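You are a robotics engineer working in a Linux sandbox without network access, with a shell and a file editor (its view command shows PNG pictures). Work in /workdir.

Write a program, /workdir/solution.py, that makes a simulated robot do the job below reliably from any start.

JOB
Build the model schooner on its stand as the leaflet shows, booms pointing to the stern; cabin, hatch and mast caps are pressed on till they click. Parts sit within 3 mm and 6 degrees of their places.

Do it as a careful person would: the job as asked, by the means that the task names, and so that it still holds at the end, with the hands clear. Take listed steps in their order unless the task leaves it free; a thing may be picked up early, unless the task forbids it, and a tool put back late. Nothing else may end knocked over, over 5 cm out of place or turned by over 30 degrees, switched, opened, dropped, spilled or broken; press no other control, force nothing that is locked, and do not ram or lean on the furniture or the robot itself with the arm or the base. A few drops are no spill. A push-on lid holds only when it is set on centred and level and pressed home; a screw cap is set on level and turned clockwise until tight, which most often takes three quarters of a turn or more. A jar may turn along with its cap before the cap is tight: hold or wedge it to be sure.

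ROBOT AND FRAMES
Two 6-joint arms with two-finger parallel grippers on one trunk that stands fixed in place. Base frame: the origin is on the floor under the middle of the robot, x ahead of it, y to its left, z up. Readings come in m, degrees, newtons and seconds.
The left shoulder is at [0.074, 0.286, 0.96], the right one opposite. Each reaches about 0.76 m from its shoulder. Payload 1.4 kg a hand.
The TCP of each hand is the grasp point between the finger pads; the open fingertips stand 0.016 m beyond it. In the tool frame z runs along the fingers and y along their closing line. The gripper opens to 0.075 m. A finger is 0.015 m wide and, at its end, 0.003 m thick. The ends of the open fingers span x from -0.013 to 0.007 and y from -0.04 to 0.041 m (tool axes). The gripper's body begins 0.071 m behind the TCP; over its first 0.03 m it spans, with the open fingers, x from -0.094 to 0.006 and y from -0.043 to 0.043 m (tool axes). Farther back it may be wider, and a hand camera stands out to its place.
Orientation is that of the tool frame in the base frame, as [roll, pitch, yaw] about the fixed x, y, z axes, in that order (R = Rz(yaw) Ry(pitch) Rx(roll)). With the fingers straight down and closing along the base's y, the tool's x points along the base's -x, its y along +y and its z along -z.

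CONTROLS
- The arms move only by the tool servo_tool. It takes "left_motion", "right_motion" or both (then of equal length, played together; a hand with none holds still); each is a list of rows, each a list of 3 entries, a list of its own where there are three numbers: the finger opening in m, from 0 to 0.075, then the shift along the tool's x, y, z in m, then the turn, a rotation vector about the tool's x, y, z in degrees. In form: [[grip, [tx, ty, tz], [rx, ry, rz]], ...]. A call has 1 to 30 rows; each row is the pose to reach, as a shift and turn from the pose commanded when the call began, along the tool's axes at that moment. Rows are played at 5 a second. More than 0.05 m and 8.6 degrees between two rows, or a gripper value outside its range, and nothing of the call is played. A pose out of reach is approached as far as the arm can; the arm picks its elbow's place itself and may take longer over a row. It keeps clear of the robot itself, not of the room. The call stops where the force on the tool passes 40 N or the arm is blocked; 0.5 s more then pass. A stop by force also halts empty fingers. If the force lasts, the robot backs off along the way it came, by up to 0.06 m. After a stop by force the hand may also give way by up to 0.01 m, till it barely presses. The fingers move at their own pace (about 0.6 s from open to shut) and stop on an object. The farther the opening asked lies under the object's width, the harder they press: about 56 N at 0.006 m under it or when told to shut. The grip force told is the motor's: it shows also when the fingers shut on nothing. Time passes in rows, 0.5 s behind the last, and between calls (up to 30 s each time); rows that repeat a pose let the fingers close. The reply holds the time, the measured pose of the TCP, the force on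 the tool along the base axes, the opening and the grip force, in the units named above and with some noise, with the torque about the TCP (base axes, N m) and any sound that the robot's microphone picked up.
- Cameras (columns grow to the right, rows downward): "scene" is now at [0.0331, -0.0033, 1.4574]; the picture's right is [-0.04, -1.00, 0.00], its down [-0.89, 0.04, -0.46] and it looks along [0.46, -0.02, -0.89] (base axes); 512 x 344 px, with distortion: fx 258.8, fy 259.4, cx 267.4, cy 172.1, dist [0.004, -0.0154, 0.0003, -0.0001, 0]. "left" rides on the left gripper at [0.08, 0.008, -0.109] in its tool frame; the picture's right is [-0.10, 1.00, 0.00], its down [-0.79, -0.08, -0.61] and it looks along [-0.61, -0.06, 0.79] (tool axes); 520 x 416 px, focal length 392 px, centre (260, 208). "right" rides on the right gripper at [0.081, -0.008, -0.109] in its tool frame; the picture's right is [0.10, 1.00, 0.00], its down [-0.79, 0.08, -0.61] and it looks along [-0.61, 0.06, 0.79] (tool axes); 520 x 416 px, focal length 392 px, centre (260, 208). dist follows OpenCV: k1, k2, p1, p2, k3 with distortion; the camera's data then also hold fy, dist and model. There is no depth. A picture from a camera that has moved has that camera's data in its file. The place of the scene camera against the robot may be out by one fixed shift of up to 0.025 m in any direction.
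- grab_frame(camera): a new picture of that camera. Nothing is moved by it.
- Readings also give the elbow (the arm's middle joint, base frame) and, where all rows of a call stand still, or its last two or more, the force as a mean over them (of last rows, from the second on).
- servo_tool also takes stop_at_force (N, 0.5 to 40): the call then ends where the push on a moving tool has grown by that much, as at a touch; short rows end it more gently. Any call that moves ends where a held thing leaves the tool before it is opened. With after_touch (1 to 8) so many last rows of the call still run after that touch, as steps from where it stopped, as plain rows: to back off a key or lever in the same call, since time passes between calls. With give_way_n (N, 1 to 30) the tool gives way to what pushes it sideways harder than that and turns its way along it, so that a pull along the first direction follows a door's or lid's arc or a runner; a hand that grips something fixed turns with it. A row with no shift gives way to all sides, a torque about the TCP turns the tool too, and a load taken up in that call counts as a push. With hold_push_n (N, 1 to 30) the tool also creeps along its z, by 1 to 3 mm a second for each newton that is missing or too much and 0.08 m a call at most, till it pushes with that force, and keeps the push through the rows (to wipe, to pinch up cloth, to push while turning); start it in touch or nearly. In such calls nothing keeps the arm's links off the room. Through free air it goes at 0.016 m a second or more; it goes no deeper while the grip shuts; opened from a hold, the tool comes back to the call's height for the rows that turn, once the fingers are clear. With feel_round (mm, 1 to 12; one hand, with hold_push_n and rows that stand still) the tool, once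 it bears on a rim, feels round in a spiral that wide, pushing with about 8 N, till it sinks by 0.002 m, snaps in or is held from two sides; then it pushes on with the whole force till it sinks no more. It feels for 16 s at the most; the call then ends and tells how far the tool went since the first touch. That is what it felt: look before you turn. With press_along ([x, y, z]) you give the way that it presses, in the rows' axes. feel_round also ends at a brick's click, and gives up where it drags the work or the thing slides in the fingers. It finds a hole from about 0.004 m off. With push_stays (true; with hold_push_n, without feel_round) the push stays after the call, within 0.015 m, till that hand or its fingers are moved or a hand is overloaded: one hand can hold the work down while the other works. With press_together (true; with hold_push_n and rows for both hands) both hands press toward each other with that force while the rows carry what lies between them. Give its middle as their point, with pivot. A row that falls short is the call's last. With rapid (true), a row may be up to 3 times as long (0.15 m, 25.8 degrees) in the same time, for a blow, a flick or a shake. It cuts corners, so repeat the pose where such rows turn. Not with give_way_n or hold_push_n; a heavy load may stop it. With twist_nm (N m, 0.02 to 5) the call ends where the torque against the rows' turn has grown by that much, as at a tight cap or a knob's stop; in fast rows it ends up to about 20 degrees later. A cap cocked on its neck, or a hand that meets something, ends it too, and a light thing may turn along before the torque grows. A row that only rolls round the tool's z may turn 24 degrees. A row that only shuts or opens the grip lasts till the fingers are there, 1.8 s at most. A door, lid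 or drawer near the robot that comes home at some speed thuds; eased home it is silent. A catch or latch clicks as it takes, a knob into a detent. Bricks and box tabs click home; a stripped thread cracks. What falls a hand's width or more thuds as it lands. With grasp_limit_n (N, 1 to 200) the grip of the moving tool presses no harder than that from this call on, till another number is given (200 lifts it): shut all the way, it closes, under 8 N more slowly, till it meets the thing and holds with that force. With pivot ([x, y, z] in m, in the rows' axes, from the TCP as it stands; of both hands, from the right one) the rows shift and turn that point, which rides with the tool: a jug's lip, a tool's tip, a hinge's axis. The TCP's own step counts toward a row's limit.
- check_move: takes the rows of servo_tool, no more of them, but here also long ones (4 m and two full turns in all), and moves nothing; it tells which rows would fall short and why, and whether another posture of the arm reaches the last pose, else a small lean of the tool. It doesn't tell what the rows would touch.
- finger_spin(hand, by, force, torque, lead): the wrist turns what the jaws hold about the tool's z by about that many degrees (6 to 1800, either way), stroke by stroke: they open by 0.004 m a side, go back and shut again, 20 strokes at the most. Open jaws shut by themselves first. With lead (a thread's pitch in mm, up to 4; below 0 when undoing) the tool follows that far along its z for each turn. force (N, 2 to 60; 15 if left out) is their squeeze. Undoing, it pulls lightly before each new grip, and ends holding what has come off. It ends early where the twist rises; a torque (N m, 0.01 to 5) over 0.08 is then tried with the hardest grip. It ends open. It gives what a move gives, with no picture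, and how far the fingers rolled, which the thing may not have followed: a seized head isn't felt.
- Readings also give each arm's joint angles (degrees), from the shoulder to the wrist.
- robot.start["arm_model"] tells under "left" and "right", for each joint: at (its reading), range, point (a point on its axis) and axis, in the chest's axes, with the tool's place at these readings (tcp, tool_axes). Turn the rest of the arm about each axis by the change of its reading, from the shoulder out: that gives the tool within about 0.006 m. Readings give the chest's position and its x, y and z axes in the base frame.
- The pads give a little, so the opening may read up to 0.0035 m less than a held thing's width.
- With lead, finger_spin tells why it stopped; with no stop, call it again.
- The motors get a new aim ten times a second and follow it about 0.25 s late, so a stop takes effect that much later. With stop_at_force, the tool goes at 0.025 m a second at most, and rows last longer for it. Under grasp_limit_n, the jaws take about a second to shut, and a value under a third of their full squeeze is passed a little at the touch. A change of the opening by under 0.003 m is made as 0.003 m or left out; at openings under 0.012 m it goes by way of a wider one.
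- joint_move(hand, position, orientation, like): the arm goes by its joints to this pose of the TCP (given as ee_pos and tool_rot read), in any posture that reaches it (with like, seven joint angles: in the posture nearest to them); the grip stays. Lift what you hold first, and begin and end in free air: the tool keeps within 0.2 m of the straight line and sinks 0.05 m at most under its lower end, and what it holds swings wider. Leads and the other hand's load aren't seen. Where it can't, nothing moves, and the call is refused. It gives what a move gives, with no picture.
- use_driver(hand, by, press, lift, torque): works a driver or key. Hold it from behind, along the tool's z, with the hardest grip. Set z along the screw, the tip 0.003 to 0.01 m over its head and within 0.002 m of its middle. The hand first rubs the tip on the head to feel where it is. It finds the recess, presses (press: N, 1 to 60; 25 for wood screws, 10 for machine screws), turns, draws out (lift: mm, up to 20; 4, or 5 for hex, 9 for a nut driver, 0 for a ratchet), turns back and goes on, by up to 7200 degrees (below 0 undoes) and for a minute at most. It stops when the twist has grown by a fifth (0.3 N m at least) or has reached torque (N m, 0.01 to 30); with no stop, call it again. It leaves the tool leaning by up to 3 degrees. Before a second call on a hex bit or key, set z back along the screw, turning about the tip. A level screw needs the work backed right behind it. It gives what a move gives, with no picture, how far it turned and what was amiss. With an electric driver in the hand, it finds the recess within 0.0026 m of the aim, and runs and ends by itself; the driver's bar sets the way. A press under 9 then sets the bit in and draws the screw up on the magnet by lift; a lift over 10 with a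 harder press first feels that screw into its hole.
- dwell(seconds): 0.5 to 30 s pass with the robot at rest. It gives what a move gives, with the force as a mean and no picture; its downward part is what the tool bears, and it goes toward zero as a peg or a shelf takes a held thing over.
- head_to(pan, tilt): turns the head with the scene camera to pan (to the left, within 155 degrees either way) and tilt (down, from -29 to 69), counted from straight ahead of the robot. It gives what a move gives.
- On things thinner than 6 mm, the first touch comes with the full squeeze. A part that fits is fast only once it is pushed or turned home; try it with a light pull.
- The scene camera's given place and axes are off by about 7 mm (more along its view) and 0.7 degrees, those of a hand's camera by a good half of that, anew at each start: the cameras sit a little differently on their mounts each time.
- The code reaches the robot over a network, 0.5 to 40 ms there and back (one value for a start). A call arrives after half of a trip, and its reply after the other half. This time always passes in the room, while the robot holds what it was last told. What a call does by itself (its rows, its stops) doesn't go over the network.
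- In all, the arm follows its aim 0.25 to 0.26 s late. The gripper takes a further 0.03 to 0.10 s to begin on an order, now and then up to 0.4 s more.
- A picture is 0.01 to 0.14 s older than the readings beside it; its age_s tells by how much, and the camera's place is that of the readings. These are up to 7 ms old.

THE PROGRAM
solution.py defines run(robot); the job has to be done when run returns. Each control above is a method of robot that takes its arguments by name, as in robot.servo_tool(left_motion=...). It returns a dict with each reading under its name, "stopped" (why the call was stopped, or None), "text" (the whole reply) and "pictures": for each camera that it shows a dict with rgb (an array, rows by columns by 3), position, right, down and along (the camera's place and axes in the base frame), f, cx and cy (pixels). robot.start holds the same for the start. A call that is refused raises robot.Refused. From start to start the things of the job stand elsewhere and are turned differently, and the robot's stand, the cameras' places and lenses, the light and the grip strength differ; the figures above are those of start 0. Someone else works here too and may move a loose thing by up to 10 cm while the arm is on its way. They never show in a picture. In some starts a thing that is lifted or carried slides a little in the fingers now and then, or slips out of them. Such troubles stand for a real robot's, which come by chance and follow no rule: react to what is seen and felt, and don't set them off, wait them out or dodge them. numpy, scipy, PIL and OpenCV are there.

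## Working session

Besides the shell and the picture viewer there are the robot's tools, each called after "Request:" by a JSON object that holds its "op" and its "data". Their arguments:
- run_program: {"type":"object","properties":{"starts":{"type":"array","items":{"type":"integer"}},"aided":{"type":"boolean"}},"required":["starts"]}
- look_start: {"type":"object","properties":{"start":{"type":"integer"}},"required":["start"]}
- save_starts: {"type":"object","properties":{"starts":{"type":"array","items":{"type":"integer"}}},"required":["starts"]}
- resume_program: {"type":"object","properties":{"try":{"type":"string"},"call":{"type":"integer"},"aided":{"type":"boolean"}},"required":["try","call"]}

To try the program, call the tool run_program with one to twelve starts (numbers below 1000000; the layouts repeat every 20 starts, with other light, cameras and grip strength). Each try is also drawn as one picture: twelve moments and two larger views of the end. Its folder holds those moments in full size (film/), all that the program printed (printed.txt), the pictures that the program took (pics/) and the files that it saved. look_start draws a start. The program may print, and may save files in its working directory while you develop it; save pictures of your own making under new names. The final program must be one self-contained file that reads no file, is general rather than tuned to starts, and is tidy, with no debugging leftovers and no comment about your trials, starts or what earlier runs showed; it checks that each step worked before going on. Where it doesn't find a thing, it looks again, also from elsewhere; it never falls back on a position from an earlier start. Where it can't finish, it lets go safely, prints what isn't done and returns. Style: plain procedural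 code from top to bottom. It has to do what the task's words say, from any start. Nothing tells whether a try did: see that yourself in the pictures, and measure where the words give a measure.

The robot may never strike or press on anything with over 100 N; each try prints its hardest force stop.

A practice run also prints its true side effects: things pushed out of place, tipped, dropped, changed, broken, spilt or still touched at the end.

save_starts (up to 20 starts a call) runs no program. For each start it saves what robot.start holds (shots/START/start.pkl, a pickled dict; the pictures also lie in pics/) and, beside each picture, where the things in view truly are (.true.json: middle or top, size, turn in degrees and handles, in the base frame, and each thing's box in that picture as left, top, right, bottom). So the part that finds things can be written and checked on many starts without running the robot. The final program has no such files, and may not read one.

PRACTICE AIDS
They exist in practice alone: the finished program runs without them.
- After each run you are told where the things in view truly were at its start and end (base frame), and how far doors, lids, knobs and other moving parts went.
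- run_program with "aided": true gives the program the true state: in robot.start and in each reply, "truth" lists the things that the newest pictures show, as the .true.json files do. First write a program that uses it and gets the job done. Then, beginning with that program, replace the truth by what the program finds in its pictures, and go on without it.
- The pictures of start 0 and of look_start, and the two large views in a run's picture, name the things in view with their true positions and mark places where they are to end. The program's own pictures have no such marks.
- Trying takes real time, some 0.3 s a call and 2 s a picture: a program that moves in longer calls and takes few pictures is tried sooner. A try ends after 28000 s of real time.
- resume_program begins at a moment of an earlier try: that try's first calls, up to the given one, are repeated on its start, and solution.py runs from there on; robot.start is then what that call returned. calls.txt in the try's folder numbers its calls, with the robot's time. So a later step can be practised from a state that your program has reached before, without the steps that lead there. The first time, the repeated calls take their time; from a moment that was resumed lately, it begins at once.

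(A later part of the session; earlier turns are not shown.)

```bash
cd /workdir; cat src/a_geom.py src/b_parts.py src/c_arm.py
```

```text
"""Builds the model schooner on its stand with a two-armed robot."""
import itertools
import math
import re

import cv2
import numpy as np
from scipy.linalg import block_diag
from scipy.spatial import ConvexHull
from scipy.spatial.transform import Rotation

MM = 0.001
DEG = np.pi / 180
X, Y, Z = np.eye(3)
WEIGHT_OF_WOOD = 6e-6  # newtons per cubic millimetre


class Record:
    """Named values that belong together."""

    def __init__(self, **values):
        vars(self).update(values)


class Trouble(Exception):
    """A step didn't work as planned."""


class NoRoute(Trouble):
    """No grip gets a part from where it is to where it should go."""


# ---------------------------------------------------------------- poses

def turn(vector):
    return cv2.Rodrigues(np.asarray(vector, float))[0]


def turn_of(matrix):
    sine = np.array([matrix[2, 1] - matrix[1, 2], matrix[0, 2] - matrix[2, 0], matrix[1, 0] - matrix[0, 1]]) / 2
    size, cosine = np.linalg.norm(sine), (np.trace(matrix) - 1) / 2
    if cosine < -0.9:
        return Rotation.from_matrix(matrix).as_rotvec()
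    return sine * (np.arctan2(size, cosine) / size if size > 1e-12 else 1)


def frame(place=(0, 0, 0), axes=None):
    pose = np.eye(4)
    pose[:3, 3] = place
    if axes is not None:
        pose[:3, :3] = axes
    return pose


def inverse(pose):
    return frame(-pose[:3, :3].T @ pose[:3, 3], pose[:3, :3].T)


def carry(pose, points):
    return np.asarray(points) @ pose[:3, :3].T + pose[:3, 3]


def shifted(pose, shift):
    return frame(pose[:3, 3] + shift, pose[:3, :3])


def nudged(pose, step):
    """The pose shifted by step[:3] and turned by step[3:], along the axes it is given in."""
    return frame(pose[:3, 3] + step[:3], turn(step[3:]) @ pose[:3, :3])


def step_between(start, end):
    return np.concatenate([end[:3, 3] - start[:3, 3], turn_of(end[:3, :3] @ start[:3, :3].T)])


def lever(arm):
    """Turns a nudge about one point into the same nudge about a point that far from it."""
    matrix = np.eye(6)
    matrix[:3, 3:] = [[0, arm[2], -arm[1]], [-arm[2], 0, arm[0]], [arm[1], -arm[0], 0]]
    return matrix


def both(axes):
    """Turns both halves of a nudge by these axes."""
    matrix = np.zeros((6, 6))
    matrix[:3, :3] = matrix[3:, 3:] = axes
    return matrix


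def norm(vector):
    return float(np.linalg.norm(vector))


def unit(vector):
    return np.asarray(vector, float) / max(norm(vector), 1e-12)


def heading(vector):
    return np.arctan2(vector[1], vector[0])


def wrap(angle):
    return (angle + np.pi) % (2 * np.pi) - np.pi


def spread(shift_mm, turn_deg):
    """The covariance of a pose from the standard deviations of its three shifts and three turns."""
    return np.diag(np.concatenate([np.broadcast_to(shift_mm, 3) * MM, np.broadcast_to(turn_deg, 3) * DEG]) ** 2)


# ---------------------------------------------------------------- shapes, given in mm

def box(xs, ys, zs):
    return np.array(list(itertools.product(xs, ys, zs)), float)


def lathe(profile, at=(0, 0), sides=20):
    """Corner points of a round body from its (height, radius) profile."""
    angles = (np.arange(sides) + 0.5) * 2 * np.pi / sides
    grow = 2 / (1 + np.cos(np.pi / sides))
    return np.array([(at[0] + grow * r * np.cos(a), at[1] + grow * r * np.sin(a), z) for z, r in profile for a in angles])


def square(profile, at=(0, 0)):
    return np.vstack([box((at[0] - r, at[0] + r), (at[1] - r, at[1] + r), (z,)) for z, r in profile])


def rod(start, end, radius):
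    axis = np.subtract(end, start)
    axes = Rotation.align_vectors([axis], [Z])[0].as_matrix()
    return lathe([(0, radius), (norm(axis), radius)], sides=10) @ axes.T + start


def ring_mark(centre, radius, normal=Z, corners=16):
    """Outline of a hole or a painted spot; with four corners it is a square of that half width."""
    angles = (np.arange(corners) + 0.5) * 2 * np.pi / corners
    first = X if abs(normal[0]) < 0.5 else Y
    radius = radius * (2 ** 0.5 if corners == 4 else 1.01)
    points = centre + radius * (np.outer(np.cos(angles), first) + np.outer(np.sin(angles), np.cross(normal, first)))
    return points, np.asarray(normal, float)


def skin_points(hull, pitch):
    """Points spread over the faces of a convex hull, each with its normal."""
    random, triangles = np.random.default_rng(0), hull.points[hull.simplices]
    areas = np.linalg.norm(np.cross(triangles[:, 1] - triangles[:, 0], triangles[:, 2] - triangles[:, 0]), axis=1)
    picks = random.choice(len(areas), min(math.ceil(hull.area / pitch ** 2), 400), p=areas / areas.sum())
    return [(random.dirichlet(np.ones(3)) @ triangles[k], hull.equations[k, :3]) for k in picks]


def make_shape(bodies, marks=(), step=2.0, creases=True):
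    """A shape from convex bodies (points, colour) and dark marks, with points along all edges."""
    edges, solids, skin = [], [], []
    for points, colour in bodies:
        hull = ConvexHull(points)
        planes, face = np.unique(hull.equations.round(5) + 0.0, axis=0, return_inverse=True)
        face = face.ravel()
        for i, (corners, beside) in enumerate(zip(hull.simplices, hull.neighbors)):
            for k, j in enumerate(beside):
                if j > i and face[i] != face[j]:
                    a, b = np.delete(corners, k)
                    first, second = planes[face[i], :3], planes[face[j], :3]
                    edges.append((points[a], points[b], first, second, int(creases and first @ second < 0.75), len(solids)))
        skin += [(*point * MM, *normal, len(solids)) for point, normal in skin_points(hull, 1.6 * step)]
        solids.append(Record(points=points[hull.vertices] * MM, planes=planes * (1, 1, 1, MM), colour=colour,
                             weight=hull.volume * WEIGHT_OF_WOOD))
    for points, normal in marks:
        edges += [(a, b, normal, normal, 2, -1) for a, b in zip(points, np.roll(points, -1, 0))]
    rows = []
    for a, b, first, second, kind, owner in edges:
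        length = norm(b - a)
        pitch = min(step, 2.0) if kind == 2 else step
        count = max(1, round(length / pitch))
        for t in (np.arange(count) + 0.5) / count:
            rows.append([*(a + t * (b - a)) * MM, *(b - a) / length, *first, *second, kind, min(1, length / pitch), owner])
    rows = np.array(rows)
    corners = np.vstack([solid.points for solid in solids])
    centre = (corners.min(0) + corners.max(0)) / 2
    shape = Record(solids=solids, marks=[(points * MM, normal) for points, normal in marks], corners=corners,
                   centre=centre, radius=np.linalg.norm(corners - centre, axis=1).max(),
                   planes=np.vstack([solid.planes for solid in solids]),
                   starts=np.cumsum([0] + [len(solid.planes) for solid in solids[:-1]]))
    heights = np.maximum.reduceat(rows[:, :3] @ shape.planes[:, :3].T + shape.planes[:, 3], shape.starts, axis=1)
    owners = rows[:, 14].astype(int)
    alike = np.array([[i != j and a.colour == b.colour for j, b in enumerate(solids)] for i, a in enumerate(solids)])
    seams = ((heights < 0.05 * MM) & alike[owners]).any(1) & (owners >= 0)
    rows = rows[(heights.min(1) > -0.2 * MM) & ~seams]
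    shape.points, shape.tangents, shape.first, shape.second = (rows[:, k:k + 3] for k in (0, 3, 6, 9))
    shape.kinds, shape.shares, shape.owners = rows[:, 12], rows[:, 13], rows[:, 14].astype(int)
    shape.skin = np.array(skin)
    cloud = np.vstack([corners, shape.points])
    shape.cloud = cloud[np.unique(np.floor(cloud / (min(step, 3) * MM)), axis=0, return_index=True)[1]]
    return shape


def clearance(shape, points):
    """A lower bound of each point's distance from the shape; negative inside."""
    heights = points @ shape.planes[:, :3].T + shape.planes[:, 3]
    return np.maximum.reduceat(heights, shape.starts, axis=1).min(1)


def hidden_by(shape, points, eye, margin):
    """Which points the shape, grown by the margin, hides from the eye."""
    rays = eye - points
    along = np.clip(((shape.centre - points) * rays).sum(1) / (rays * rays).sum(1), 0, 1)
    near = np.linalg.norm(points + along[:, None] * rays - shape.centre, axis=1) < shape.radius + 2 * MM
    hidden = np.zeros(len(points), bool)
    if near.any():
        a = points[near] @ shape.planes[:, :3].T + shape.planes[:, 3] - margin
        drop = a - (shape.planes[:, :3] @ eye + shape.planes[:, 3] - margin)
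        crossing = a / np.where(np.abs(drop) < 1e-12, 1e-12, drop)
        enter = np.maximum.reduceat(np.where(drop >= 0, crossing, 0), shape.starts, axis=1)
        leave = np.minimum.reduceat(np.where(drop < 0, crossing, 1), shape.starts, axis=1)
        hidden[near] = (np.maximum(enter, 0) < np.minimum(leave, 1)).any(1)
    return hidden


# ---------------------------------------------------------------- the kit, in mm; x points to the bow

TABLE = 0.74
TRAY_TOP = TABLE + 24 * MM
STATIONS = np.array([0, 0.076, 0.162, 0.293, 0.48, 0.631, 0.736, 0.818, 0.893, 1])
BEAMS = np.array([0.557, 0.712, 0.849, 0.962, 1, 0.967, 0.856, 0.689, 0.459, 0.034])
STERN_PIN, MAIN_MAST, FORE_MAST = -72.0, -36.0, 40.0
KEEL_LEVEL, PIN_TOP, COLLAR, GAFF_LEVEL, MAST_TOP = 27, 107.2, 26.3, 28.2, 128
MAST_PIVOT = frame(-Z * 5 * MM)
PIN_HOLES = [(STERN_PIN, 0, 3.9, 16), (0, 0, 2.9, 16)]
MAST_HOLES = [(MAIN_MAST, 0, 3.9, 16), (FORE_MAST, 0, 3.9, 16)]
PEG_HOLES = [(-114.5, 0, 2.95, 4), (66, 12, 2.7, 16), (66, -12, 2.7, 16), (91, 0, 2.95, 4), (112, 0, 2.95, 4)]
PLANKS = {  # underside and top as (stern, length, beam), thickness, colour, holes
    "keel": ((-91, 150.6, 17.6), (-100, 179.7, 26.1), 12, "black", PIN_HOLES),
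    "red plank": ((-100.5, 179.5, 26), (-111, 209.8, 42.9), 12, "red", PIN_HOLES),
    "white plank": ((-111.5, 209.9, 43.1), (-120.4, 234, 52.7), 12, "white", PIN_HOLES),
    "yellow plank": ((-119.9, 232.6, 51.5), (-127.1, 251.1, 56.2), 12, "yellow", PIN_HOLES),
    "blue plank": ((-126.8, 249.8, 55.3), (-132.3, 264.2, 58.4), 12, "blue", PIN_HOLES + MAST_HOLES),
    "deck": ((-132.3, 264.1, 58.6), (-133.8, 268, 59), 10, "pale wood", PIN_HOLES + MAST_HOLES + PEG_HOLES),
}
ROUND_PEG = (lathe([(-9, 1.7), (-8, 2.45), (0, 2.45)]), "wood")
SQUARE_PEG = (square([(-8.8, 2.5), (0, 2.6)]), "wood")
TRAY_HOLES = [(0, 0, 3.9, 16), (0, -55, 3.9, 16), (0, -120, 2.95, 4), (-140, 0, 2.95, 4), (-195, -5, 2.95, 4),
              (-140, -45, 2.7, 16), (-140, -90, 2.7, 16)]
TRAY_PINS = [(-65, -160), (-65, -70)]


def hole_marks(holes, level):
    return [ring_mark((x, y, level), radius, Z, corners) for x, y, radius, corners in holes]


def plank_shape(underside, top, thickness, colour, holes):
    outline = [(stern + t * length, side * b * beam / 2, z) for t, b in zip(STATIONS, BEAMS) for side in (-1, 1)
               for (stern, length, beam), z in ((underside, 0), (top, thickness))]
    return make_shape([(np.array(outline), colour)], hole_marks(holes, thickness), step=4)


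def house_shape(length, width, height, roof, walls, top, hole, portholes=()):
    """A deckhouse whose roof stands out all round, with the hole for a pin in its underside."""
    bodies = [(box((1 - length / 2, length / 2 - 1), (0.9 - width / 2, width / 2 - 0.9), (0, height - roof)), walls),
              (box((-length / 2, length / 2), (-width / 2, width / 2), (height - roof, height)), top)]
    marks = [ring_mark((x, side * (width / 2 - 0.9), 8.5), 2.4, side * Y) for x in portholes for side in (1, -1)]
    return make_shape(bodies, marks + [ring_mark((0, 0, 0), hole, -Z)])


def cloth(corners):
    return np.array([(x, y, z) for x, z in corners for y in (-1.1, 1.1)]), "cloth"


def gaff_shape(boom, peak, height):
    bodies = [(lathe([(0, 6.85), (77.6, 6.85)]), "cloth"), cloth([(-5, 4), (-boom, 4), (-peak, height), (-5, 72)]),
              (rod((-6, 0, 3.4), (-boom - 1, 0, 3.4), 1.3), "wood"), (rod((-6, 0, 72.4), (-peak, 0, height), 1.85), "wood")]
    return make_shape(bodies, [ring_mark((0, 0, 77.6), 4), ring_mark((0, 0, 0), 4, -Z)], step=2.5)


def helm_shape():
    spokes = [10.8 * np.array((0, np.cos(a), np.sin(a))) for a in np.arange(4) * 45 * DEG]
    wheel = [(rod((-7.6, 0, 12.4) - spoke, (-7.6, 0, 12.4) + spoke, 0.7), "brass") for spoke in spokes]
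    wheel.append((lathe([(-8.6, 7), (-8, 7.6), (-7.2, 7.6), (-6.6, 7)])[:, (2, 1, 0)] + (0, 0, 12.4), "brass"))
    shape = make_shape([(square([(0, 5.4), (16.4, 5.4)]), "wood"), SQUARE_PEG, *wheel], step=1.5)
    shape.shares *= np.where(shape.owners < 2, 1, 0.4 * (shape.kinds == 0))
    return shape


SHAPES = {name: plank_shape(*sizes) for name, sizes in PLANKS.items()} | {
    "stand": make_shape([(box((-105.2, 93.4), (-41.8, 41.8), (0, 14.5)), "dark wood")]
                        + [(lathe([(14.5, 7.6), (KEEL_LEVEL, 7.6)], (x, 0)), "brass") for x in (STERN_PIN, 0)]
                        + [(lathe([(KEEL_LEVEL, r), (105.3, r), (PIN_TOP, r - 1.4)], (x, 0)), "wood")
                           for x, r in ((STERN_PIN, 3.8), (0, 2.75))], step=3),
    "tray": make_shape([(np.vstack([box((-272, 22), (-180, 30), (-24, 0)), box((-275, 25), (-177, 27), (-24, 0))]), "pale wood")]
                       + [(lathe([(0, 3.5), (27, 3.5)], pin), "wood") for pin in TRAY_PINS], hole_marks(TRAY_HOLES, 0), step=5),
    "cabin": house_shape(37.8, 33.5, 17.8, 2.5, "white", "red", 3.7, (-8, 8)),
    "hatch": house_shape(27.5, 31.3, 12.8, 1.8, "green", "green", 2.9),
    "bowsprit": make_shape([(np.vstack([box((-11.9, 12.5), (-5.05, 5.05), (0, 9.9)), box((56,), (-2.55, 2.55), (0, 9.9))]), "white"),
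                            SQUARE_PEG], step=1.5),
    "cask": make_shape([(lathe([(0, 5.7), (3.7, 6.85), (13, 6.85), (16.7, 5.7)]), "dark wood"), ROUND_PEG], step=1.5),
    "helm": helm_shape(),
    "mast": make_shape([(lathe([(0, 6.25), (COLLAR, 6.25)]), "wood"), (lathe([(-21, 2.7), (-19.5, 3.75), (0, 3.75)]), "wood"),
                        (lathe([(COLLAR, 3.75), (MAST_TOP - 1.7, 3.75), (MAST_TOP - 0.3, 2.4)]), "wood")]),
    "jib": make_shape([(square([(0, 5.3), (25, 5.3)]), "wood"), SQUARE_PEG, cloth([(-27.9, 24.9), (54.5, 24.9), (-33.6, 112)]),
                       (rod((-28.3, 0, 23.2), (55.1, 0, 23.2), 1.2), "wood")], step=2.5),
    "small gaff": gaff_shape(58, 43, 94.8),
    "large gaff": gaff_shape(88, 65.3, 103.8),
    "cap": make_shape([(lathe([(0, 7.3), (7.1, 7.3), (11.4, 7), (14.6, 3.3)]), "brass")], [ring_mark((0, 0, 0), 3.9, -Z)], step=1.5),
}
SHAPES["leaflet"] = make_shape([(box((0, 2), (-212, 212), (1, 301)) @ turn(Y * 30.5 * DEG).T, "white")], step=10)
RESTS = {  # the ways a part lies on a flat top besides upright, as roll and pitch in degrees
    "cask": [(0, 93), (180, 0)], "cap": [(0, 90)], "helm": [(0, -90), (0, 90), (90, 21), (-90, 21)], "mast": [(0, 91.5)],
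    "bowsprit": [(0, 9), (90, 3), (-90, 3), (180, 0)], "jib": [(93, 0), (-93, 0)],
    "cabin": [(86, 0), (0, 86), (180, 0)], "hatch": [(85, 0), (0, 85), (180, 0)],
    "small gaff": [(90, -4), (-90, -4)], "large gaff": [(90, -3), (-90, -3)]}
NEVER_UPRIGHT = ("helm", "bowsprit", "mast", "jib")
ROUND = ("cask", "cap", "mast")
SEATS = {  # part, what it sits on, where on that, how far it slides on or in, and the step of the leaflet
    name: (name, "stand", (0, 0, KEEL_LEVEL + 12 * k), PIN_TOP - KEEL_LEVEL - 12 * k, 2 + k) for k, name in enumerate(PLANKS)} | {
    "cabin": ("cabin", "deck", (STERN_PIN, 0, 10), 11, 8), "hatch": ("hatch", "deck", (0, 0, 10), 11, 8),
    "helm": ("helm", "deck", (-114.5, 0, 10), 9, 9), "bowsprit": ("bowsprit", "deck", (112, 0, 10), 9, 9),
    "port cask": ("cask", "deck", (66, 12, 10), 9, 9), "starboard cask": ("cask", "deck", (66, -12, 10), 9, 9),
    "main mast": ("mast", "deck", (MAIN_MAST, 0, 10), 21, 10), "foremast": ("mast", "deck", (FORE_MAST, 0, 10), 21, 10),
    "large gaff": ("large gaff", "main mast", (0, 0, GAFF_LEVEL), MAST_TOP - GAFF_LEVEL, 11),
    "small gaff": ("small gaff", "foremast", (0, 0, GAFF_LEVEL), MAST_TOP - GAFF_LEVEL, 11), "jib": ("jib", "deck", (91, 0, 10), 9, 11),
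    "main cap": ("cap", "main mast", (0, 0, MAST_TOP - 8), 8, 12), "fore cap": ("cap", "foremast", (0, 0, MAST_TOP - 8), 8, 12)}
CLICKING = ("cabin", "hatch", "cap")
BORES = {"mast": 3.9, "cask": 2.7, "helm": 2.95, "bowsprit": 2.95, "jib": 2.95}


def rests_of(name):
    return [turn(Y * pitch * DEG) @ turn(X * roll * DEG) for roll, pitch in [(0, 0)] * (name not in NEVER_UPRIGHT) + RESTS.get(name, [])]


def resting(name, axes, place):
    """The pose of a part, turned that way, whose middle is over this place on a flat top."""
    shape = SHAPES[name]
    return frame(place - (*(axes @ shape.centre)[:2], (shape.corners @ axes[2]).min()), axes)


# ---------------------------------------------------------------- the arms

HANDS = ("left", "right")
SIDE = {"left": 1, "right": -1}
OTHER = {"left": "right", "right": "left"}
SHOULDERS = {hand: frame((0.06, 0.3 * SIDE[hand], 0.96)) for hand in HANDS}
UPPER_ARM, FOREARM, WRIST = 0.264, (0.245, 0, 0.06), 0.074
JOINTS = [((0, 0, 0), Z), ((0.02, 0, 0), Y), ((0, 0, UPPER_ARM), Y), (FOREARM, Y), ((WRIST, 0, 0), Z), ((0, 0, 0), X)]
FLANGE = frame((0.1664, 0, -0.044), turn(Y * 90 * DEG))
LOWEST, HIGHEST = np.array([[-100, -70, -62, -84, -84, -114], [100, 110, 80, 84, 84, 114]]) * DEG
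LEVERS = np.array([0.55, 0.55, 0.45, 0.27, 0.2, 0.12])
MASSES = [(1, 1.47, (0, 0, 0.132)), (2, 0.98, (0.122, 0, 0.03)), (3, 0.87, (0.066, 0, 0)), (5, 0.8, (0.075, 0, -0.012))]
STIFFNESS = np.array([80, 80, 80, 10, 10, 10])  # newton metres per radian
FRICTION = np.array([[0.16, 0.17, 0.08, 0.12, 0.34, 0.18],  # how far a joint trails its aim, in degrees
                     [0, 0.048, 0.035, 0.1, 0.1, 0]]) * DEG  # and how much more for each newton metre that it bears
PARKED = np.array([0, -25, 5, 35, 0, 0]) * DEG
DOWN = turn(Y * np.pi)
OPEN = 0.075


def camera_mount(hand):
    along = unit((-0.61, -0.0598 * SIDE[hand], 0.79))
    right = unit(np.cross(np.cross(along, (-0.0975 * SIDE[hand], 0.9952, 0)), along))
    return frame((0.08, 0.008 * SIDE[hand], -0.109), np.array([right, np.cross(along, right), along]).T)


def link_poses(base, q):
    """The poses of the six links and of the tool."""
    poses = [base]
    for (offset, axis), angle in zip(JOINTS, q):
        poses.append(poses[-1] @ frame(offset, turn(axis * angle)))
    return [*poses[1:], poses[-1] @ FLANGE]


def joints_for(base, tool):
    """The joint angles for a pose of the tool, or for many; beyond its reach the arm is stretched toward it."""
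    x, y, z, _ = np.moveaxis(inverse(base) @ tool @ inverse(FLANGE), (-2, -1), (0, 1))
    yaw = np.arctan2(y[3], x[3])
    ahead, aside = np.cos(yaw) * x + np.sin(yaw) * y, np.cos(yaw) * y - np.sin(yaw) * x
    pitch = np.arctan2(-z[0], ahead[0])
    out, up = ahead[3] - JOINTS[1][0][0] - WRIST * np.cos(pitch), z[3] + WRIST * np.sin(pitch)
    length = math.hypot(*FOREARM)
    bend = np.arccos(np.clip((out ** 2 + up ** 2 - UPPER_ARM ** 2 - length ** 2) / (2 * UPPER_ARM * length), -1, 1))
    shoulder = np.arctan2(out, up) - np.arctan2(length * np.sin(bend), UPPER_ARM + length * np.cos(bend))
    elbow = bend - math.atan2(FOREARM[0], FOREARM[2])
    return np.stack([yaw, shoulder, elbow, wrap(pitch - shoulder - elbow),
                     np.arctan2(aside[0], np.hypot(aside[1], aside[2])), np.arctan2(-aside[2], aside[1])], -1)


def joint_effects(q):
    """How each joint nudges the tool, and the weight that each joint bears."""
    poses = link_poses(np.eye(4), q)
    axes = np.array([pose[:3, :3] @ axis for pose, (_, axis) in zip(poses, JOINTS)])
    points = np.array([pose[:3, 3] for pose in poses[:6]])
    torques = sum((np.arange(6) <= link) * (np.cross(carry(poses[link], centre) - points, -9.81 * mass * Z) * axes).sum(1)
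                  for link, mass, centre in MASSES)
    return np.vstack([np.cross(axes, poses[6][:3, 3] - points).T, axes.T]), torques


def finger_bodies(side, opening=0.0):
    levels = [(16, -5, 0, 0, 2.7), (-11, -32, 0, 1.2, 7.6), (-47, -70, 3, 6, 22.6), (-64, -94, 4, 6, 25)]
    sections = [np.array([(7, front, z), (7, outer, z), (heel, back, z), (heel, outer, z)]) + Y * opening / 2
                for z, heel, front, back, outer in levels]
    return [(np.vstack(pair) * (1, side, 1), "black") for pair in zip(sections, sections[1:])]


def block(xs, ys, zs, step=15):
    return make_shape([(box(xs, ys, zs), "black")], step=step)


FINGERS = {side: make_shape(finger_bodies(side), step=5) for side in (1, -1)}
OPEN_FINGERS = make_shape(finger_bodies(1, OPEN / MM) + finger_bodies(-1, OPEN / MM), creases=False)
OPEN_FINGERS.shares *= OPEN_FINGERS.points[:, 2] > -44 * MM
PALM = block((-94, 9), (-45, 45), (-100, -62))
MOTOR = block((-82, -6), (-38, 38), (-200, -100))
CAMERA_STALK = {hand: block((0, 101), (8 * SIDE[hand] - 15, 8 * SIDE[hand] + 15), (-138, -99)) for hand in HANDS}
LINKS = {1: block((-35, 35), (-45, 45), (0, 300), 30), 2: block((-35, 280), (-42, 42), (0, 95), 30),
         3: block((-35, 108), (-45, 45), (-38, 85), 30)}
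COLUMN = block((-55, 55), (-55, 55), (-95, 60), 30)
PLATFORM = (block((-200, 168), (-424, 424), (800, 867), 12), np.eye(4))


def gripper(tool, opening):
    """The fingers and the palm of a hand, as (shape, pose) pairs."""
    return [(FINGERS[side], tool @ frame(Y * side * opening / 2)) for side in (1, -1)] + [(PALM, tool)]
```

```bash
cd /workdir; cat src/d_vision.py
```

```text
# ---------------------------------------------------------------- fitting shapes to pictures

def make_view(picture):
    """A picture without distortion; its pose and what blocks its sight are set by the caller."""
    rgb, focal, centre = picture["rgb"], picture["f"], np.array([picture["cx"], picture["cy"]]) - 0.5
    if "dist" in picture:
        old = np.array([[focal, 0, centre[0]], [0, picture["fy"], centre[1]], [0, 0, 1]])
        new = np.array([[focal, 0, centre[0]], [0, focal, centre[1]], [0, 0, 1]])
        rgb = cv2.undistort(rgb, old, np.asarray(picture["dist"], float), None, new)
    axes = Rotation.from_matrix(np.array([picture["right"], picture["down"], picture["along"]]).T).as_matrix()
    return Record(rgb=rgb, image=cv2.GaussianBlur(rgb.astype(np.float32), (0, 0), 0.6), focal=focal, centre=centre,
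                  size=np.array(rgb.shape[1::-1]), pose=frame(picture["position"], axes), blockers=[], fields={})


def project(view, points):
    local = (np.asarray(points) - view.pose[:3, 3]) @ view.pose[:3, :3]
    return local[..., :2] / np.maximum(local[..., 2:], 1e-3) * view.focal + view.centre


def on_level(view, pixels, height):
    """Where the rays through these pixels meet the level plane at that height."""
    flat = (np.asarray(pixels, float) - view.centre) / view.focal
    rays = np.concatenate([flat, np.ones_like(flat[..., :1])], -1) @ view.pose[:3, :3].T
    return view.pose[:3, 3] + rays * (height - view.pose[2, 3]) / np.minimum(rays[..., 2:], -1e-3)


def pixels_at(image, pixels):
    pixels = np.asarray(pixels, np.float32)
    return cv2.remap(image, pixels[..., 0], pixels[..., 1], cv2.INTER_LINEAR, borderMode=cv2.BORDER_REPLICATE)


def in_the_way(view, points):
    """The blockers that may come between the camera and these points."""
    if not view.blockers or not len(points):
        return []
    middle, eye = points.mean(0), view.pose[:3, 3]
    centres = np.array([pose[:3, :3] @ shape.centre + pose[:3, 3] for shape, pose in view.blockers]) - eye
    along = np.clip(centres @ (middle - eye) / norm(middle - eye) ** 2, 0, 1)
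    aside = np.linalg.norm(centres - along[:, None] * (middle - eye), axis=1) - np.linalg.norm(points - middle, axis=1).max()
    return [blocker for blocker, distance in zip(view.blockers, aside) if distance < blocker[0].radius + 0.01]


def in_sight(view, points):
    """Which points show in the view; lying on a blocker doesn't hide them."""
    pixels, rays = project(view, points), view.pose[:3, 3] - points
    seen = ((pixels > 3) & (pixels < view.size - 4)).all(1)
    points = points + rays * 2.2 * MM / np.linalg.norm(rays, axis=1, keepdims=True)
    for shape, pose in in_the_way(view, points[seen]):
        if seen.any():
            back = inverse(pose)
            seen[seen] = ~hidden_by(shape, carry(back, points[seen]), carry(back, view.pose[:3, 3]), 0.5 * MM)
    return seen


def visible_edges(shape, pose, view):
    """Edge points of the shape that the view shows: their indices, pixels and picture normals."""
    eye = carry(inverse(pose), view.pose[:3, 3])
    rays = eye - shape.points
    rays /= np.linalg.norm(rays, axis=1, keepdims=True)
    first, second = (rays * shape.first).sum(1), (rays * shape.second).sum(1)
    outline = (first > 0) != (second > 0)
    index = np.flatnonzero(outline | ((shape.kinds > 0) & (first > 0.12) & (second > 0.12)))
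    index = index[in_sight(view, carry(pose, shape.points[index]))]
    index = index[~hidden_by(shape, shape.points[index], eye, -0.15 * MM)]
    pixels = project(view, carry(pose, shape.points[index]))
    along = project(view, carry(pose, shape.points[index] + shape.tangents[index] * MM)) - pixels
    length = np.linalg.norm(along, axis=1, keepdims=True) + 1e-9
    depth = np.linalg.norm(eye - shape.points[index], axis=1)
    weights = shape.shares[index] * np.minimum(1, length[:, 0] * depth / (view.focal * MM))
    weights *= np.where(outline[index] | (shape.kinds[index] == 2), 1, 0.5)
    return Record(index=index, pixels=pixels, normals=along[:, ::-1] * (1, -1) / length, weights=weights)


def edge_profiles(view, edges, reach):
    """Edge strength, 0 to 1, across each edge point from -reach to reach pixels in half pixels."""
    offsets = np.arange(-2 * reach - 2, 2 * reach + 3) / 2
    across = edges.pixels[:, None] + offsets[:, None] * edges.normals[:, None]
    along = (edges.normals[:, ::-1] * (1, -1))[:, None] * 1.3
    left, middle, right = (pixels_at(view.image, across + k * along) for k in (-1, 0, 1))
    colours = (left + middle + right) / 3
    level = np.sqrt(colours[:, 2:-2].mean(2) + 15)
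    normal = np.linalg.norm(colours[:, 4:] - colours[:, :-4], axis=2)
    lengthwise = np.linalg.norm(right - left, axis=2)[:, 2:-2]
    return np.maximum(normal - 0.35 * lengthwise, 0) / level


def edge_candidates(view, edges, reach):
    """Up to three likely places of each edge along its normal, with their strengths."""
    strength = edge_profiles(view, edges, reach)
    low, middle, high = strength[:, :-2], strength[:, 1:-1], strength[:, 2:]
    peaks = np.where((middle >= low) & (middle > high), middle, 0)
    best = np.argsort(-peaks, axis=1)[:, :3]
    low, middle, high, peaks = (np.take_along_axis(a, best, 1) for a in (low, middle, high, peaks))
    fraction = np.clip((low - high) / np.minimum(2 * (low - 2 * middle + high), -1e-6), -0.5, 0.5)
    relative = np.sqrt(peaks / (peaks[:, :1] + 1e-6))
    return (best + 1 + fraction) / 2 - reach, peaks ** 2 / (peaks ** 2 + 1.0) * relative


def edge_slopes(view, pose, points, normals):
    """How far each edge point moves along its picture normal with each part of a nudge of the pose."""
    arms = points @ pose[:3, :3].T
    local = (arms + pose[:3, 3] - view.pose[:3, 3]) @ view.pose[:3, :3]
    rate = np.column_stack([normals, -(normals * local[:, :2]).sum(1) / local[:, 2]]) * (view.focal / local[:, 2:])
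    rate = rate @ view.pose[:3, :3].T
    return np.hstack([rate, np.cross(arms, rate)])


def fit_shape(shape, guess, view, doubt, reaches=(6, 3, 2), start=None):
    """The pose near the guess that lays the shape's edges on those in the view."""
    pose = guess if start is None else start
    prior = np.linalg.inv(doubt)
    fit = Record(pose=pose, support=0.0, count=0.0, information=np.zeros((6, 6)), pull=np.zeros(6))
    for reach in reaches:
        edges = visible_edges(shape, pose, view)
        if edges.weights.sum() < 2:
            break
        places, strengths = edge_candidates(view, edges, reach)
        points, rows = shape.points[edges.index], np.arange(len(places))
        for width in np.maximum(reach * np.array([0.6, 0.4, 0.3, 0.22]), 0.7):
            gaps = places - ((project(view, carry(pose, points)) - edges.pixels) * edges.normals).sum(1)[:, None]
            votes = strengths / (1 + (gaps / width) ** 2) ** 2
            pick = votes.argmax(1)
            weights = votes[rows, pick] * edges.weights
            fit.count, fit.support = edges.weights.sum(), weights.sum() / edges.weights.sum()
            weights *= 6 / (1 + weights.sum() / 30)
            slopes = edge_slopes(view, pose, points, edges.normals)
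            fit.information, fit.pull = slopes.T @ (slopes * weights[:, None]), slopes.T @ (weights * gaps[rows, pick])
            step = np.linalg.solve(fit.information + prior, fit.pull + prior @ step_between(pose, guess))
            fit.pull -= fit.information @ step
            fit.pose = pose = nudged(pose, step)
    return fit


def edge_field(image, blur):
    """For each pixel how strongly an edge runs in which direction, as three numbers."""
    image = cv2.GaussianBlur(image, (0, 0), 0.7 * blur)
    level = np.sqrt(image.mean(2) + 15)[..., None]
    dx, dy = (cv2.Sobel(image, -1, *order) * (blur / 4) / level for order in ((1, 0), (0, 1)))
    field = np.dstack([(dx * dx).sum(2), (dx * dy).sum(2), (dy * dy).sum(2)])
    return field / (field[..., :1] + field[..., 2:] + 3.0)


def windows(field, reach):
    """The square round each pixel of the field."""
    padded = np.pad(np.atleast_3d(field), ((reach, reach), (reach, reach), (0, 0)))
    return np.lib.stride_tricks.sliding_window_view(padded, (2 * reach + 1,) * 2, axis=(0, 1))


def edge_scores(squares, edges):
    """How much edge is found under these edge points, for each shift of them."""
    (u, v), (a, b) = edges.pixels.round().astype(int).T, edges.normals.T
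    return np.tensordot(np.float32([a * a - 0.3, 2 * a * b, b * b - 0.3] * edges.weights).T, squares[v, u], 2)


def peak_of(scores):
    return np.array(np.unravel_index(scores.argmax(), scores.shape)[::-1])


def shift_scores(view, edges, reach):
    """How much of these edges is found in the view, for each shift of them up to that many pixels."""
    blur = max(1, round(reach / 16))
    if (blur, reach) not in view.fields:
        view.fields = {(blur, reach): windows(edge_field(view.image, blur), reach)}
    return edge_scores(view.fields[blur, reach], edges) / (edges.weights.sum() + 4)


PALETTE = {  # logarithms of red over green, of green over blue and of the brightness; how much the saturation varies
    "black": (0.05, 0.05, 4.5, 0), "red": (0.8, 0.11, 4.74, 0.2), "white": (0.05, 0.09, 5.35, 0),
    "yellow": (0.19, 1.15, 4.96, 0.2), "blue": (-0.28, -0.42, 4.7, 0.25), "green": (-0.42, 0.52, 4.76, 0.2),
    "pale wood": (0.23, 0.46, 4.97, 0.05), "wood": (0.44, 0.55, 4.6, 0.15), "dark wood": (0.41, 0.31, 4.2, 0.15),
    "brass": (0.35, 0.95, 4.7, 0.22), "cloth": (0.07, 0.14, 5.25, 0), "table": (0.22, 0.3, 4.73, 0.05)}


def likeness(pixels, colour):
    """How well these pixels go with a colour in any light, from 0 to 1."""
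    red, green, blue = np.moveaxis(np.log(pixels + 12), -1, 0)
    *mean, varies = PALETTE[colour]
    ways = np.array([(0.05, 0.08, -0.42), (varies * mean[0], varies * mean[1], 0)])
    off = np.stack([red - green, green - blue, (red + green + blue) / 3], -1) - mean - 0.5 * ways[0]
    return np.exp(-(off @ np.linalg.inv(np.diag([0.06, 0.07, 0.2]) ** 2 + ways.T @ ways) * off).sum(-1) / 2)


def colour_share(pixels, colour):
    """How sure it is that these pixels have that colour and don't show the table or the tray; sunlight may bleach any colour."""
    own = likeness(pixels, colour)
    share = own / (own + 0.02 + sum(likeness(pixels, other) for other in ("table", "pale wood") if other != colour))
    return np.float32(np.maximum(share, (0.5 + 0.1 * (pixels[..., 1] > 240)) * (pixels[..., 0] > 241)))


def visible_skin(shape, pose, view):
    """The pixels of surface points that the view shows, and their colours."""
    eye = carry(inverse(pose), view.pose[:3, 3])
    rays = eye - shape.skin[:, :3]
    facing = (rays * shape.skin[:, 3:6]).sum(1) / np.linalg.norm(rays, axis=1)
    skin = shape.skin[facing > 0.15 + 0.7 * (np.arange(len(rays)) * 0.618 % 1)]
    skin = skin[in_sight(view, carry(pose, skin[:, :3])) & ~hidden_by(shape, skin[:, :3], eye, -0.15 * MM)]
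    return project(view, carry(pose, skin[:, :3])), np.array([solid.colour for solid in shape.solids])[skin[:, 6].astype(int)]


def rate(fit, shape, view):
    """Gives a fit a score for how well its edges and colours suit the view, and a merit for how much of it they explain."""
    pixels, colours = visible_skin(shape, fit.pose, view)
    coloured = sum(colour_share(pixels_at(view.image, pixels[colours == colour][None]), colour).sum() for colour in set(colours))
    fit.score = fit.support * fit.count / (fit.count + 4) + 0.4 * coloured / max(len(pixels), 1)
    fit.merit = (fit.support - 0.25) * fit.count + 0.3 * (coloured - 0.4 * len(pixels))
    return fit
```

```bash
cd /workdir; cat src/e_world.py
```

```text
# ---------------------------------------------------------------- what is known: one Kalman filter over all poses

world = Record()
ARM_ERRORS = np.array([[1.5, 1.5, 1.5, 4, 2.5, 2.5],  # joint offsets in degrees
                       [0.01, 0.05, 0.1, 0.8, 1.5, 2],  # flex in degrees per newton metre
                       [0.03, 0.03, 0.02, 0.03, 0.03, 0.03],  # backlash
                       [0.08, 0.08, 0.08, 0.14, 0.14, 0.14]]) * DEG  # a rest that drifts with the posture
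USUAL_ERRORS = np.array([[0, 0, 0, -1, 0, 0], [0, 0.03, 0.03, 0.5, 0.9, 0.6], [-0.148, -0.055, -0.02, 0, -0.04, -0.035], [0] * 6]) * DEG
MOUNT_DOUBT = spread((3.5, 3.5, 7.5), 0.4)


def add_node(name, local, doubt, parent=None, **more):
    """A pose that rides on its parent's; the filter holds its error as a nudge along the parent's axes."""
    slots = len(world.covariance) + np.arange(len(doubt))
    world.covariance = block_diag(world.covariance, doubt)
    world.nodes.append(Record(name=name, local=local, parent=parent, slots=slots, effect=np.eye(6), **more))
    return world.nodes[-1]


def pose_of(node):
    return np.eye(4) if node is None else pose_of(node.parent) @ node.local


def slopes_of(node, point):
    """How the filter's unknowns nudge the node about this point, along the base axes."""
    slopes = np.zeros((6, len(world.covariance)))
    while node is not None:
        above = pose_of(node.parent)
        slopes[:, node.slots] = lever(point - carry(above, node.local[:3, 3])) @ both(above[:3, :3]) @ node.effect
        node = node.parent
    return slopes


def doubt_between(node, reference, point):
    slopes = slopes_of(node, point) - slopes_of(reference, point)
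    return slopes @ world.covariance @ slopes.T


def learn(node, reference, information, pull):
    """Takes in a measurement of the node against the reference: its information and its pull on the node."""
    point = pose_of(node)[:3, 3]
    slopes = slopes_of(node, point) - slopes_of(reference, point)
    shared = world.covariance @ slopes.T
    gain = shared @ np.linalg.inv(np.eye(6) + information @ slopes @ shared)
    change = gain @ pull
    world.covariance -= gain @ information @ shared.T
    world.covariance = (world.covariance + world.covariance.T) / 2
    for each in world.nodes:
        if each.name in HANDS:
            each.errors += change[each.slots].reshape(4, 6)
            update_arm(each)
        else:
            each.local = nudged(each.local, change[each.slots])


def attach(node, parent):
    """From now on the node rides on this parent."""
    pose, above = pose_of(node), pose_of(parent)
    change = np.eye(len(world.covariance))
    change[node.slots] = both(above[:3, :3].T) @ (slopes_of(node, pose[:3, 3]) - slopes_of(parent, pose[:3, 3]))
    world.covariance = change @ world.covariance @ change.T
    node.parent, node.local = parent, inverse(above) @ pose


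def loosen(node, doubt, about=None):
    """Allows for an unknown nudge of the node, given along the axes and about the origin of a pose."""
    about = pose_of(node) if about is None else about
    into = both(pose_of(node.parent)[:3, :3].T) @ lever(pose_of(node)[:3, 3] - about[:3, 3]) @ both(about[:3, :3])
    world.covariance[np.ix_(node.slots, node.slots)] += into @ doubt @ into.T


def shake(arm):
    """Allows for an arm being less well known than it seemed."""
    world.covariance[arm.slots[:6], arm.slots[:6]] += (0.25 * ARM_ERRORS[0]) ** 2


def reset(node, parent, local, doubt):
    world.covariance[node.slots, :] = world.covariance[:, node.slots] = 0
    world.covariance[np.ix_(node.slots, node.slots)] = doubt
    node.parent, node.local = parent, local


def error_terms(arm, q):
    return np.array([np.ones(6), joint_effects(q)[1], np.where(arm.forward, 1, -1), np.ones(6)])


def update_arm(arm):
    """The true joint angles and tool pose that follow from the arm's reading."""
    arm.q = arm.reading + (arm.errors * arm.terms).sum(0)
    arm.local = link_poses(np.eye(4), arm.q)[6]


def note_reading(arm, tool):
    reading = joints_for(SHOULDERS[arm.name], tool)
    moved, arm.reading = norm(reading - arm.reading), reading
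    kept, drift = np.exp(-moved / (30 * DEG)) * (0.95 if moved > 0.3 * DEG else 1), arm.slots[18:]
    arm.errors[3] *= kept
    world.covariance[drift, :] *= kept
    world.covariance[:, drift] *= kept
    world.covariance[drift, drift] += (1 - kept ** 2) * ARM_ERRORS[3] ** 2
    arm.terms = error_terms(arm, reading)
    update_arm(arm)
    arm.effect = np.tile(joint_effects(arm.q)[0], 4) * arm.terms.ravel()


def read_tool(reply, hand):
    return frame(reply[hand + "_ee_pos"], Rotation.from_euler("xyz", reply[hand + "_tool_rot"], degrees=True).as_matrix())


def note_reply(reply):
    for hand, arm in world.arms.items():
        note_reading(arm, read_tool(reply, hand))
        arm.width = reply[hand + "_width"]
    return reply


def begin(robot):
    vars(world).update(robot=robot, covariance=np.zeros((0, 0)), nodes=[], things=[], lost=[], arms={}, fitted={},
                       fixtures={"platform": PLATFORM}, reserved=[], tried=[], sought=[], head=None, failures=0, random=np.random.default_rng(1))
    for hand in HANDS:
        tool = read_tool(robot.start, hand)
        base = add_node("shoulder", shifted(SHOULDERS[hand], (-0.005, 0, 0.003)), spread(14, 0.15))
        arm = add_node(hand, np.eye(4), np.diag(ARM_ERRORS.ravel() ** 2), base, errors=USUAL_ERRORS.copy(),
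                       reading=joints_for(SHOULDERS[hand], tool), command=tool, opening=OPEN, synced=False,
                       forward=np.ones(6, bool), trim=np.zeros(6), trims=0)
        axes = both(camera_mount(hand)[:3, :3])
        arm.camera = add_node("camera", camera_mount(hand), axes @ MOUNT_DOUBT @ axes.T, arm, casts=[],
                              given=inverse(tool) @ make_view(robot.start["pictures"][hand]).pose)
        world.arms[hand] = arm
    note_reply(robot.start)


def add_thing(name, local, doubt, parent=None, socket=None):
    """A thing of the kit; its socket is the hole or pin that it is in or on, and misses counts the views that lacked it."""
    world.things.append(add_node(name, local, doubt, parent, shape=SHAPES[name], socket=socket, misses=0,
                                 confirmed=False, clicked=False))
    return world.things[-1]


def forget(thing):
    world.lost.append(Record(name=thing.name, shape=thing.shape, local=pose_of(thing), parent=None))
    world.things = [other for other in world.things if not rides_on(other, thing)]
    world.fitted = {seat: part for seat, part in world.fitted.items() if part in world.things}


def named(name):
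    return [thing for thing in world.things if thing.name == name]


def rides_on(node, other):
    return node is not None and (node is other or rides_on(node.parent, other))


def middle_of(thing):
    return carry(pose_of(thing), thing.shape.centre)


def arm_bodies(arm, q=None, opening=None):
    """An arm's bodies as (shape, pose) pairs: fingers, palm, motor, links and camera."""
    poses = link_poses(arm.parent.local, arm.q if q is None else q)
    return (gripper(poses[6], arm.width if opening is None else opening) + [(MOTOR, poses[6])]
            + [(shape, poses[link]) for link, shape in LINKS.items()] + [(CAMERA_STALK[arm.name], poses[6])])


def placed(things):
    return [(thing.shape, pose_of(thing)) for thing in things]


def snapshot():
    return world.covariance.copy(), [(node, node.local, vars(node).get("errors", np.zeros(0)).copy()) for node in world.nodes]


def restore(saved):
    world.covariance = saved[0].copy()
    for node, local, errors in saved[1]:
        node.local = local
        if node.name in HANDS:
            node.errors = errors.copy()
            update_arm(node)


# ---------------------------------------------------------------- looking

def aim_view(view, without=()):
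    """Gives the view its present pose and all that may block its sight."""
    view.pose = pose_of(view.camera)
    view.robot = [body for arm in world.arms.values() for body in arm_bodies(arm)[:3 if view.camera is arm.camera else None]]
    view.blockers = view.robot + placed(thing for thing in world.things if thing not in without)
    return view


def balance(view):
    """Takes the camera's colour cast out of a view; it is learnt from the bare table."""
    places = box(np.linspace(0.25, 0.6, 15), np.linspace(-0.45, 0.45, 40), [TABLE])
    pixels = project(view, places[in_sight(view, places)])
    if len(pixels) > 50 and len(view.camera.casts) < 7:
        view.camera.casts.append(np.median(-np.diff(np.log(pixels_at(view.image, pixels[None])[0] + 12)), 0) - PALETTE["table"][:2])
    red, blue = np.median(view.camera.casts, 0).clip(-0.12, 0.12) if view.camera.casts else (0, 0)
    view.image = (view.image + 12) * np.exp(np.float32([-red, 0, blue])) - 12
    return view


def take_picture(arm):
    view = make_view(world.robot.grab_frame(camera=arm.name)["pictures"][arm.name])
    note_reading(arm, view.pose @ inverse(arm.camera.given))
    view.camera = arm.camera
    return balance(aim_view(view))


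def scene_picture():
    view = make_view(world.robot.grab_frame(camera="scene")["pictures"]["scene"])
    world.head = view.camera = world.head or add_node("head", view.pose, spread(15, 0.8), casts=[])
    return balance(aim_view(view))


def fit_noise(view, shape, pose, edges):
    """The error that a fit can't know of; most of it is in the distance from the camera, the more so the narrower the outline."""
    middle, noise = carry(pose, shape.centre), spread(0.08, 0.2)
    outward = (edges.pixels * edges.normals).sum(1)
    width = norm(outward - edges.normals @ np.linalg.lstsq(edges.normals, outward, rcond=None)[0]) / len(outward) ** 0.5
    noise[:3, :3] += np.clip(0.3 / (width + 1), 0.006, 0.025) ** 2 * np.outer(middle - view.pose[:3, 3], middle - view.pose[:3, 3])
    return lever(pose[:3, 3] - middle) @ noise @ lever(pose[:3, 3] - middle).T


def evidence(fit, pose, noise, trust=1.0):
    """A fit's information and its pull on this pose, weakened by that noise."""
    damping = trust * np.linalg.inv(np.eye(6) + trust * fit.information @ noise)
    return damping @ fit.information, damping @ (fit.pull + fit.information @ step_between(pose, fit.pose))


def slid(view, pose, shape, pixels):
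    """The pose shifted by that many pixels in the picture."""
    distance = (carry(pose, shape.centre) - view.pose[:3, 3]) @ view.pose[:3, 2]
    return shifted(pose, view.pose[:3, :2] @ pixels * distance / view.focal)


def search_starts(view, shape, pose, root, edges, moves, reach):
    """Poses to start a fit from: stepped along the doubt that changes the outline most, then slid to suit the picture."""
    shifts = np.linalg.lstsq(edges.normals, moves, rcond=0.05)[0]
    _, sizes, modes = np.linalg.svd((moves - edges.normals @ shifts) / len(moves) ** 0.5, full_matrices=False)
    pixels = np.dstack(np.meshgrid(*[np.arange(-reach, reach + 1)] * 2))
    unlikely = (pixels @ np.linalg.inv(shifts @ shifts.T + 4 * np.eye(2)) * pixels).sum(2)
    count, found = min(int(sizes[0]), 7), []
    for amount in np.arange(-count, count + 1) * 2.5 / max(count, 1):
        turned = nudged(pose, root @ modes[0] * amount)
        turned = slid(view, turned, shape, -shifts @ modes[0] * amount)
        scores = shift_scores(view, visible_edges(shape, turned, view), reach) - 0.004 * (unlikely + amount ** 2)
        found.append((scores.max(), amount, slid(view, turned, shape, peak_of(scores) - reach)))
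    return [start for _, _, start in sorted(found, reverse=True)[:3]]


def measure(view, thing):
    """Fits a thing where it is expected. Returns the fit, or None where too little of it is in sight."""
    aim_view(view, [thing])
    shape, pose = thing.shape, pose_of(thing)
    edges = visible_edges(shape, pose, view)
    if edges.weights.sum() < 10:
        return None
    noise = fit_noise(view, shape, pose, edges)
    doubt = doubt_between(thing, view.camera, pose[:3, 3]) + noise
    root = np.linalg.cholesky(doubt)
    moves = edge_slopes(view, pose, shape.points[edges.index], edges.normals) @ root
    reach = int(min(3 * np.linalg.norm(moves, axis=1).max() + 2, 80))
    starts = [pose] + (search_starts(view, shape, pose, root, edges, moves, reach) if reach > 7 else [])
    fits = [rate(fit_shape(shape, pose, view, doubt, (min(reach, 6), 3, 2) if reach > 3 else (3, 2), start), shape, view) for start in starts]
    for fit in fits:
        fit.surprise = norm(np.linalg.solve(root, step_between(pose, fit.pose))) ** 2
    fit = max(fits, key=lambda fit: fit.score - 0.004 * fit.surprise)
    fit.good = fit.surprise < 40 and fit.support > 0.22 and fit.score > np.interp(reach, (5, 25), (0.4, 0.6 + 4 / (fit.count + 10)))
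    if fit.good:
        learn(thing, view.camera, *evidence(fit, pose, noise, 0.3))
    return fit


def measure_all(view, things):
    """Measures these things, the plainest first. An unsure camera tries several to begin with and keeps the best outcome."""
    amounts = {thing: visible_edges(thing.shape, pose_of(thing), aim_view(view, [thing])).weights.sum() for thing in things}
    order = [thing for thing in sorted(amounts, key=amounts.get, reverse=True) if amounts[thing] >= 10]
    unsure = [thing for thing in order if np.trace(doubt_between(thing, view.camera, middle_of(thing))[:3, :3]) > 0.008 ** 2]
    before, outcomes = snapshot(), []
    for first in unsure[:4] or order[:1]:
        restore(before)
        fits = {thing: measure(view, thing) for thing in sorted(order, key=lambda thing: thing is not first)}
        fits = {thing: fit for thing, fit in fits.items() if fit}
        outcomes.append((sum(fit.score * fit.count for fit in fits.values() if fit.good), len(outcomes), fits, snapshot()))
    _, _, fits, after = max(outcomes, default=(0, 0, {}, before))
    restore(after)
    return fits


def mean_score(fits):
    return sum(fit.score * fit.count for fit in fits.values()) / max(1, sum(fit.count for fit in fits.values()))


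def measure_or_allow(view, things, allow, gain):
    """Measures these things, and again with a mishap allowed for if they don't suit the view well.

    Returns the fits, and whether the mishap is taken to have happened: for that it has to suit the view better by the gain."""
    before = snapshot()
    fits, after = measure_all(view, things), snapshot()
    if fits and mean_score(fits) < 1.2 - 3 * gain:
        restore(before)
        allow()
        wider = measure_all(view, things)
        amount = sum(fit.count for fit in wider.values() if fit.good)
        if amount and mean_score(wider) > mean_score(fits) + gain * (1 + (130 if gain > 0.2 else 30) / amount):
            log("  slipped", "ARM" if gain > 0.2 else things[0].name, round(mean_score(fits), 2), round(mean_score(wider), 2), step_between(dict((n, l) for n, l, _ in after[1])[things[0]], things[0].local) * (1000, 1000, 1000, 57, 57, 57))  #D
            return wider, True
        restore(after)
    return fits, False


def study(view, *slips):
    """Measures all that a view shows. The camera's arm may be off, and each slip, (thing, doubt, about), may have happened."""
    groups = [[thing for thing in world.things if rides_on(thing, slip[0]) and not any(rides_on(thing, later[0]) for later in slips[k + 1:])]
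              for k, slip in enumerate(slips)]
    steady = [thing for thing in world.things if thing.name != "leaflet" and not any(thing in group for group in groups)]
    view.fits, _ = measure_or_allow(view, steady, lambda: shake(view.camera.parent), 0.22)
    for slip, group in zip(slips, groups):
        before, end_on = pose_of(slip[0]), slip[0].parent is view.camera.parent and slip[0].name not in BIG
        fits, slipped = measure_or_allow(view, group, lambda: loosen(*slip), 0.15 if end_on else 0.05)
        view.fits |= fits
        if slipped and slip[0].name == "stand" and norm(step_between(before, pose_of(slip[0]))[:3]) > 2 * MM:
            shake(view.camera.parent)
    for thing, fit in view.fits.items():
        thing.misses = 0 if fit.good else thing.misses + (fit.count > 20 and fit.score < 0.4)
    return aim_view(view)


def look(arm, *slips):
    return study(take_picture(arm), *slips)


def shows(view, thing):
    return thing in view.fits and bool(view.fits[thing].good)


def lacks(view, thing):
    return thing in view.fits and view.fits[thing].count > 20 and view.fits[thing].score < 0.3


def calibrate_mount(arm):
    """Finds the camera's place on its hand from the outline of the open fingers. Returns the view."""
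    view, tool, fits = take_picture(arm), pose_of(arm), []
    view.blockers, into = [(PALM, tool)], lever(tool[:3, 3] - view.pose[:3, 3]) @ both(view.pose[:3, :3])
    for distance in np.arange(-20, 21, 4) * MM:
        start = shifted(tool, view.pose[:3, 2] * distance)
        shift = peak_of(shift_scores(view, visible_edges(OPEN_FINGERS, start, view), 48)) - 48
        start = shifted(start, view.pose[:3, :2] @ shift * 0.13 / view.focal)
        fits.append(fit_shape(OPEN_FINGERS, tool, view, into @ MOUNT_DOUBT @ into.T, (10, 6, 3, 2, 2), start))
    fit = max(fits, key=lambda fit: fit.support)
    log("  mount", arm.name, round(fit.support, 2), step_between(tool, fit.pose)[:3] * 1000)  #D
    if fit.support > 0.56:
        learn(arm, arm.camera, *evidence(fit, tool, spread(0.25, 0.2)))
    return aim_view(view)
```

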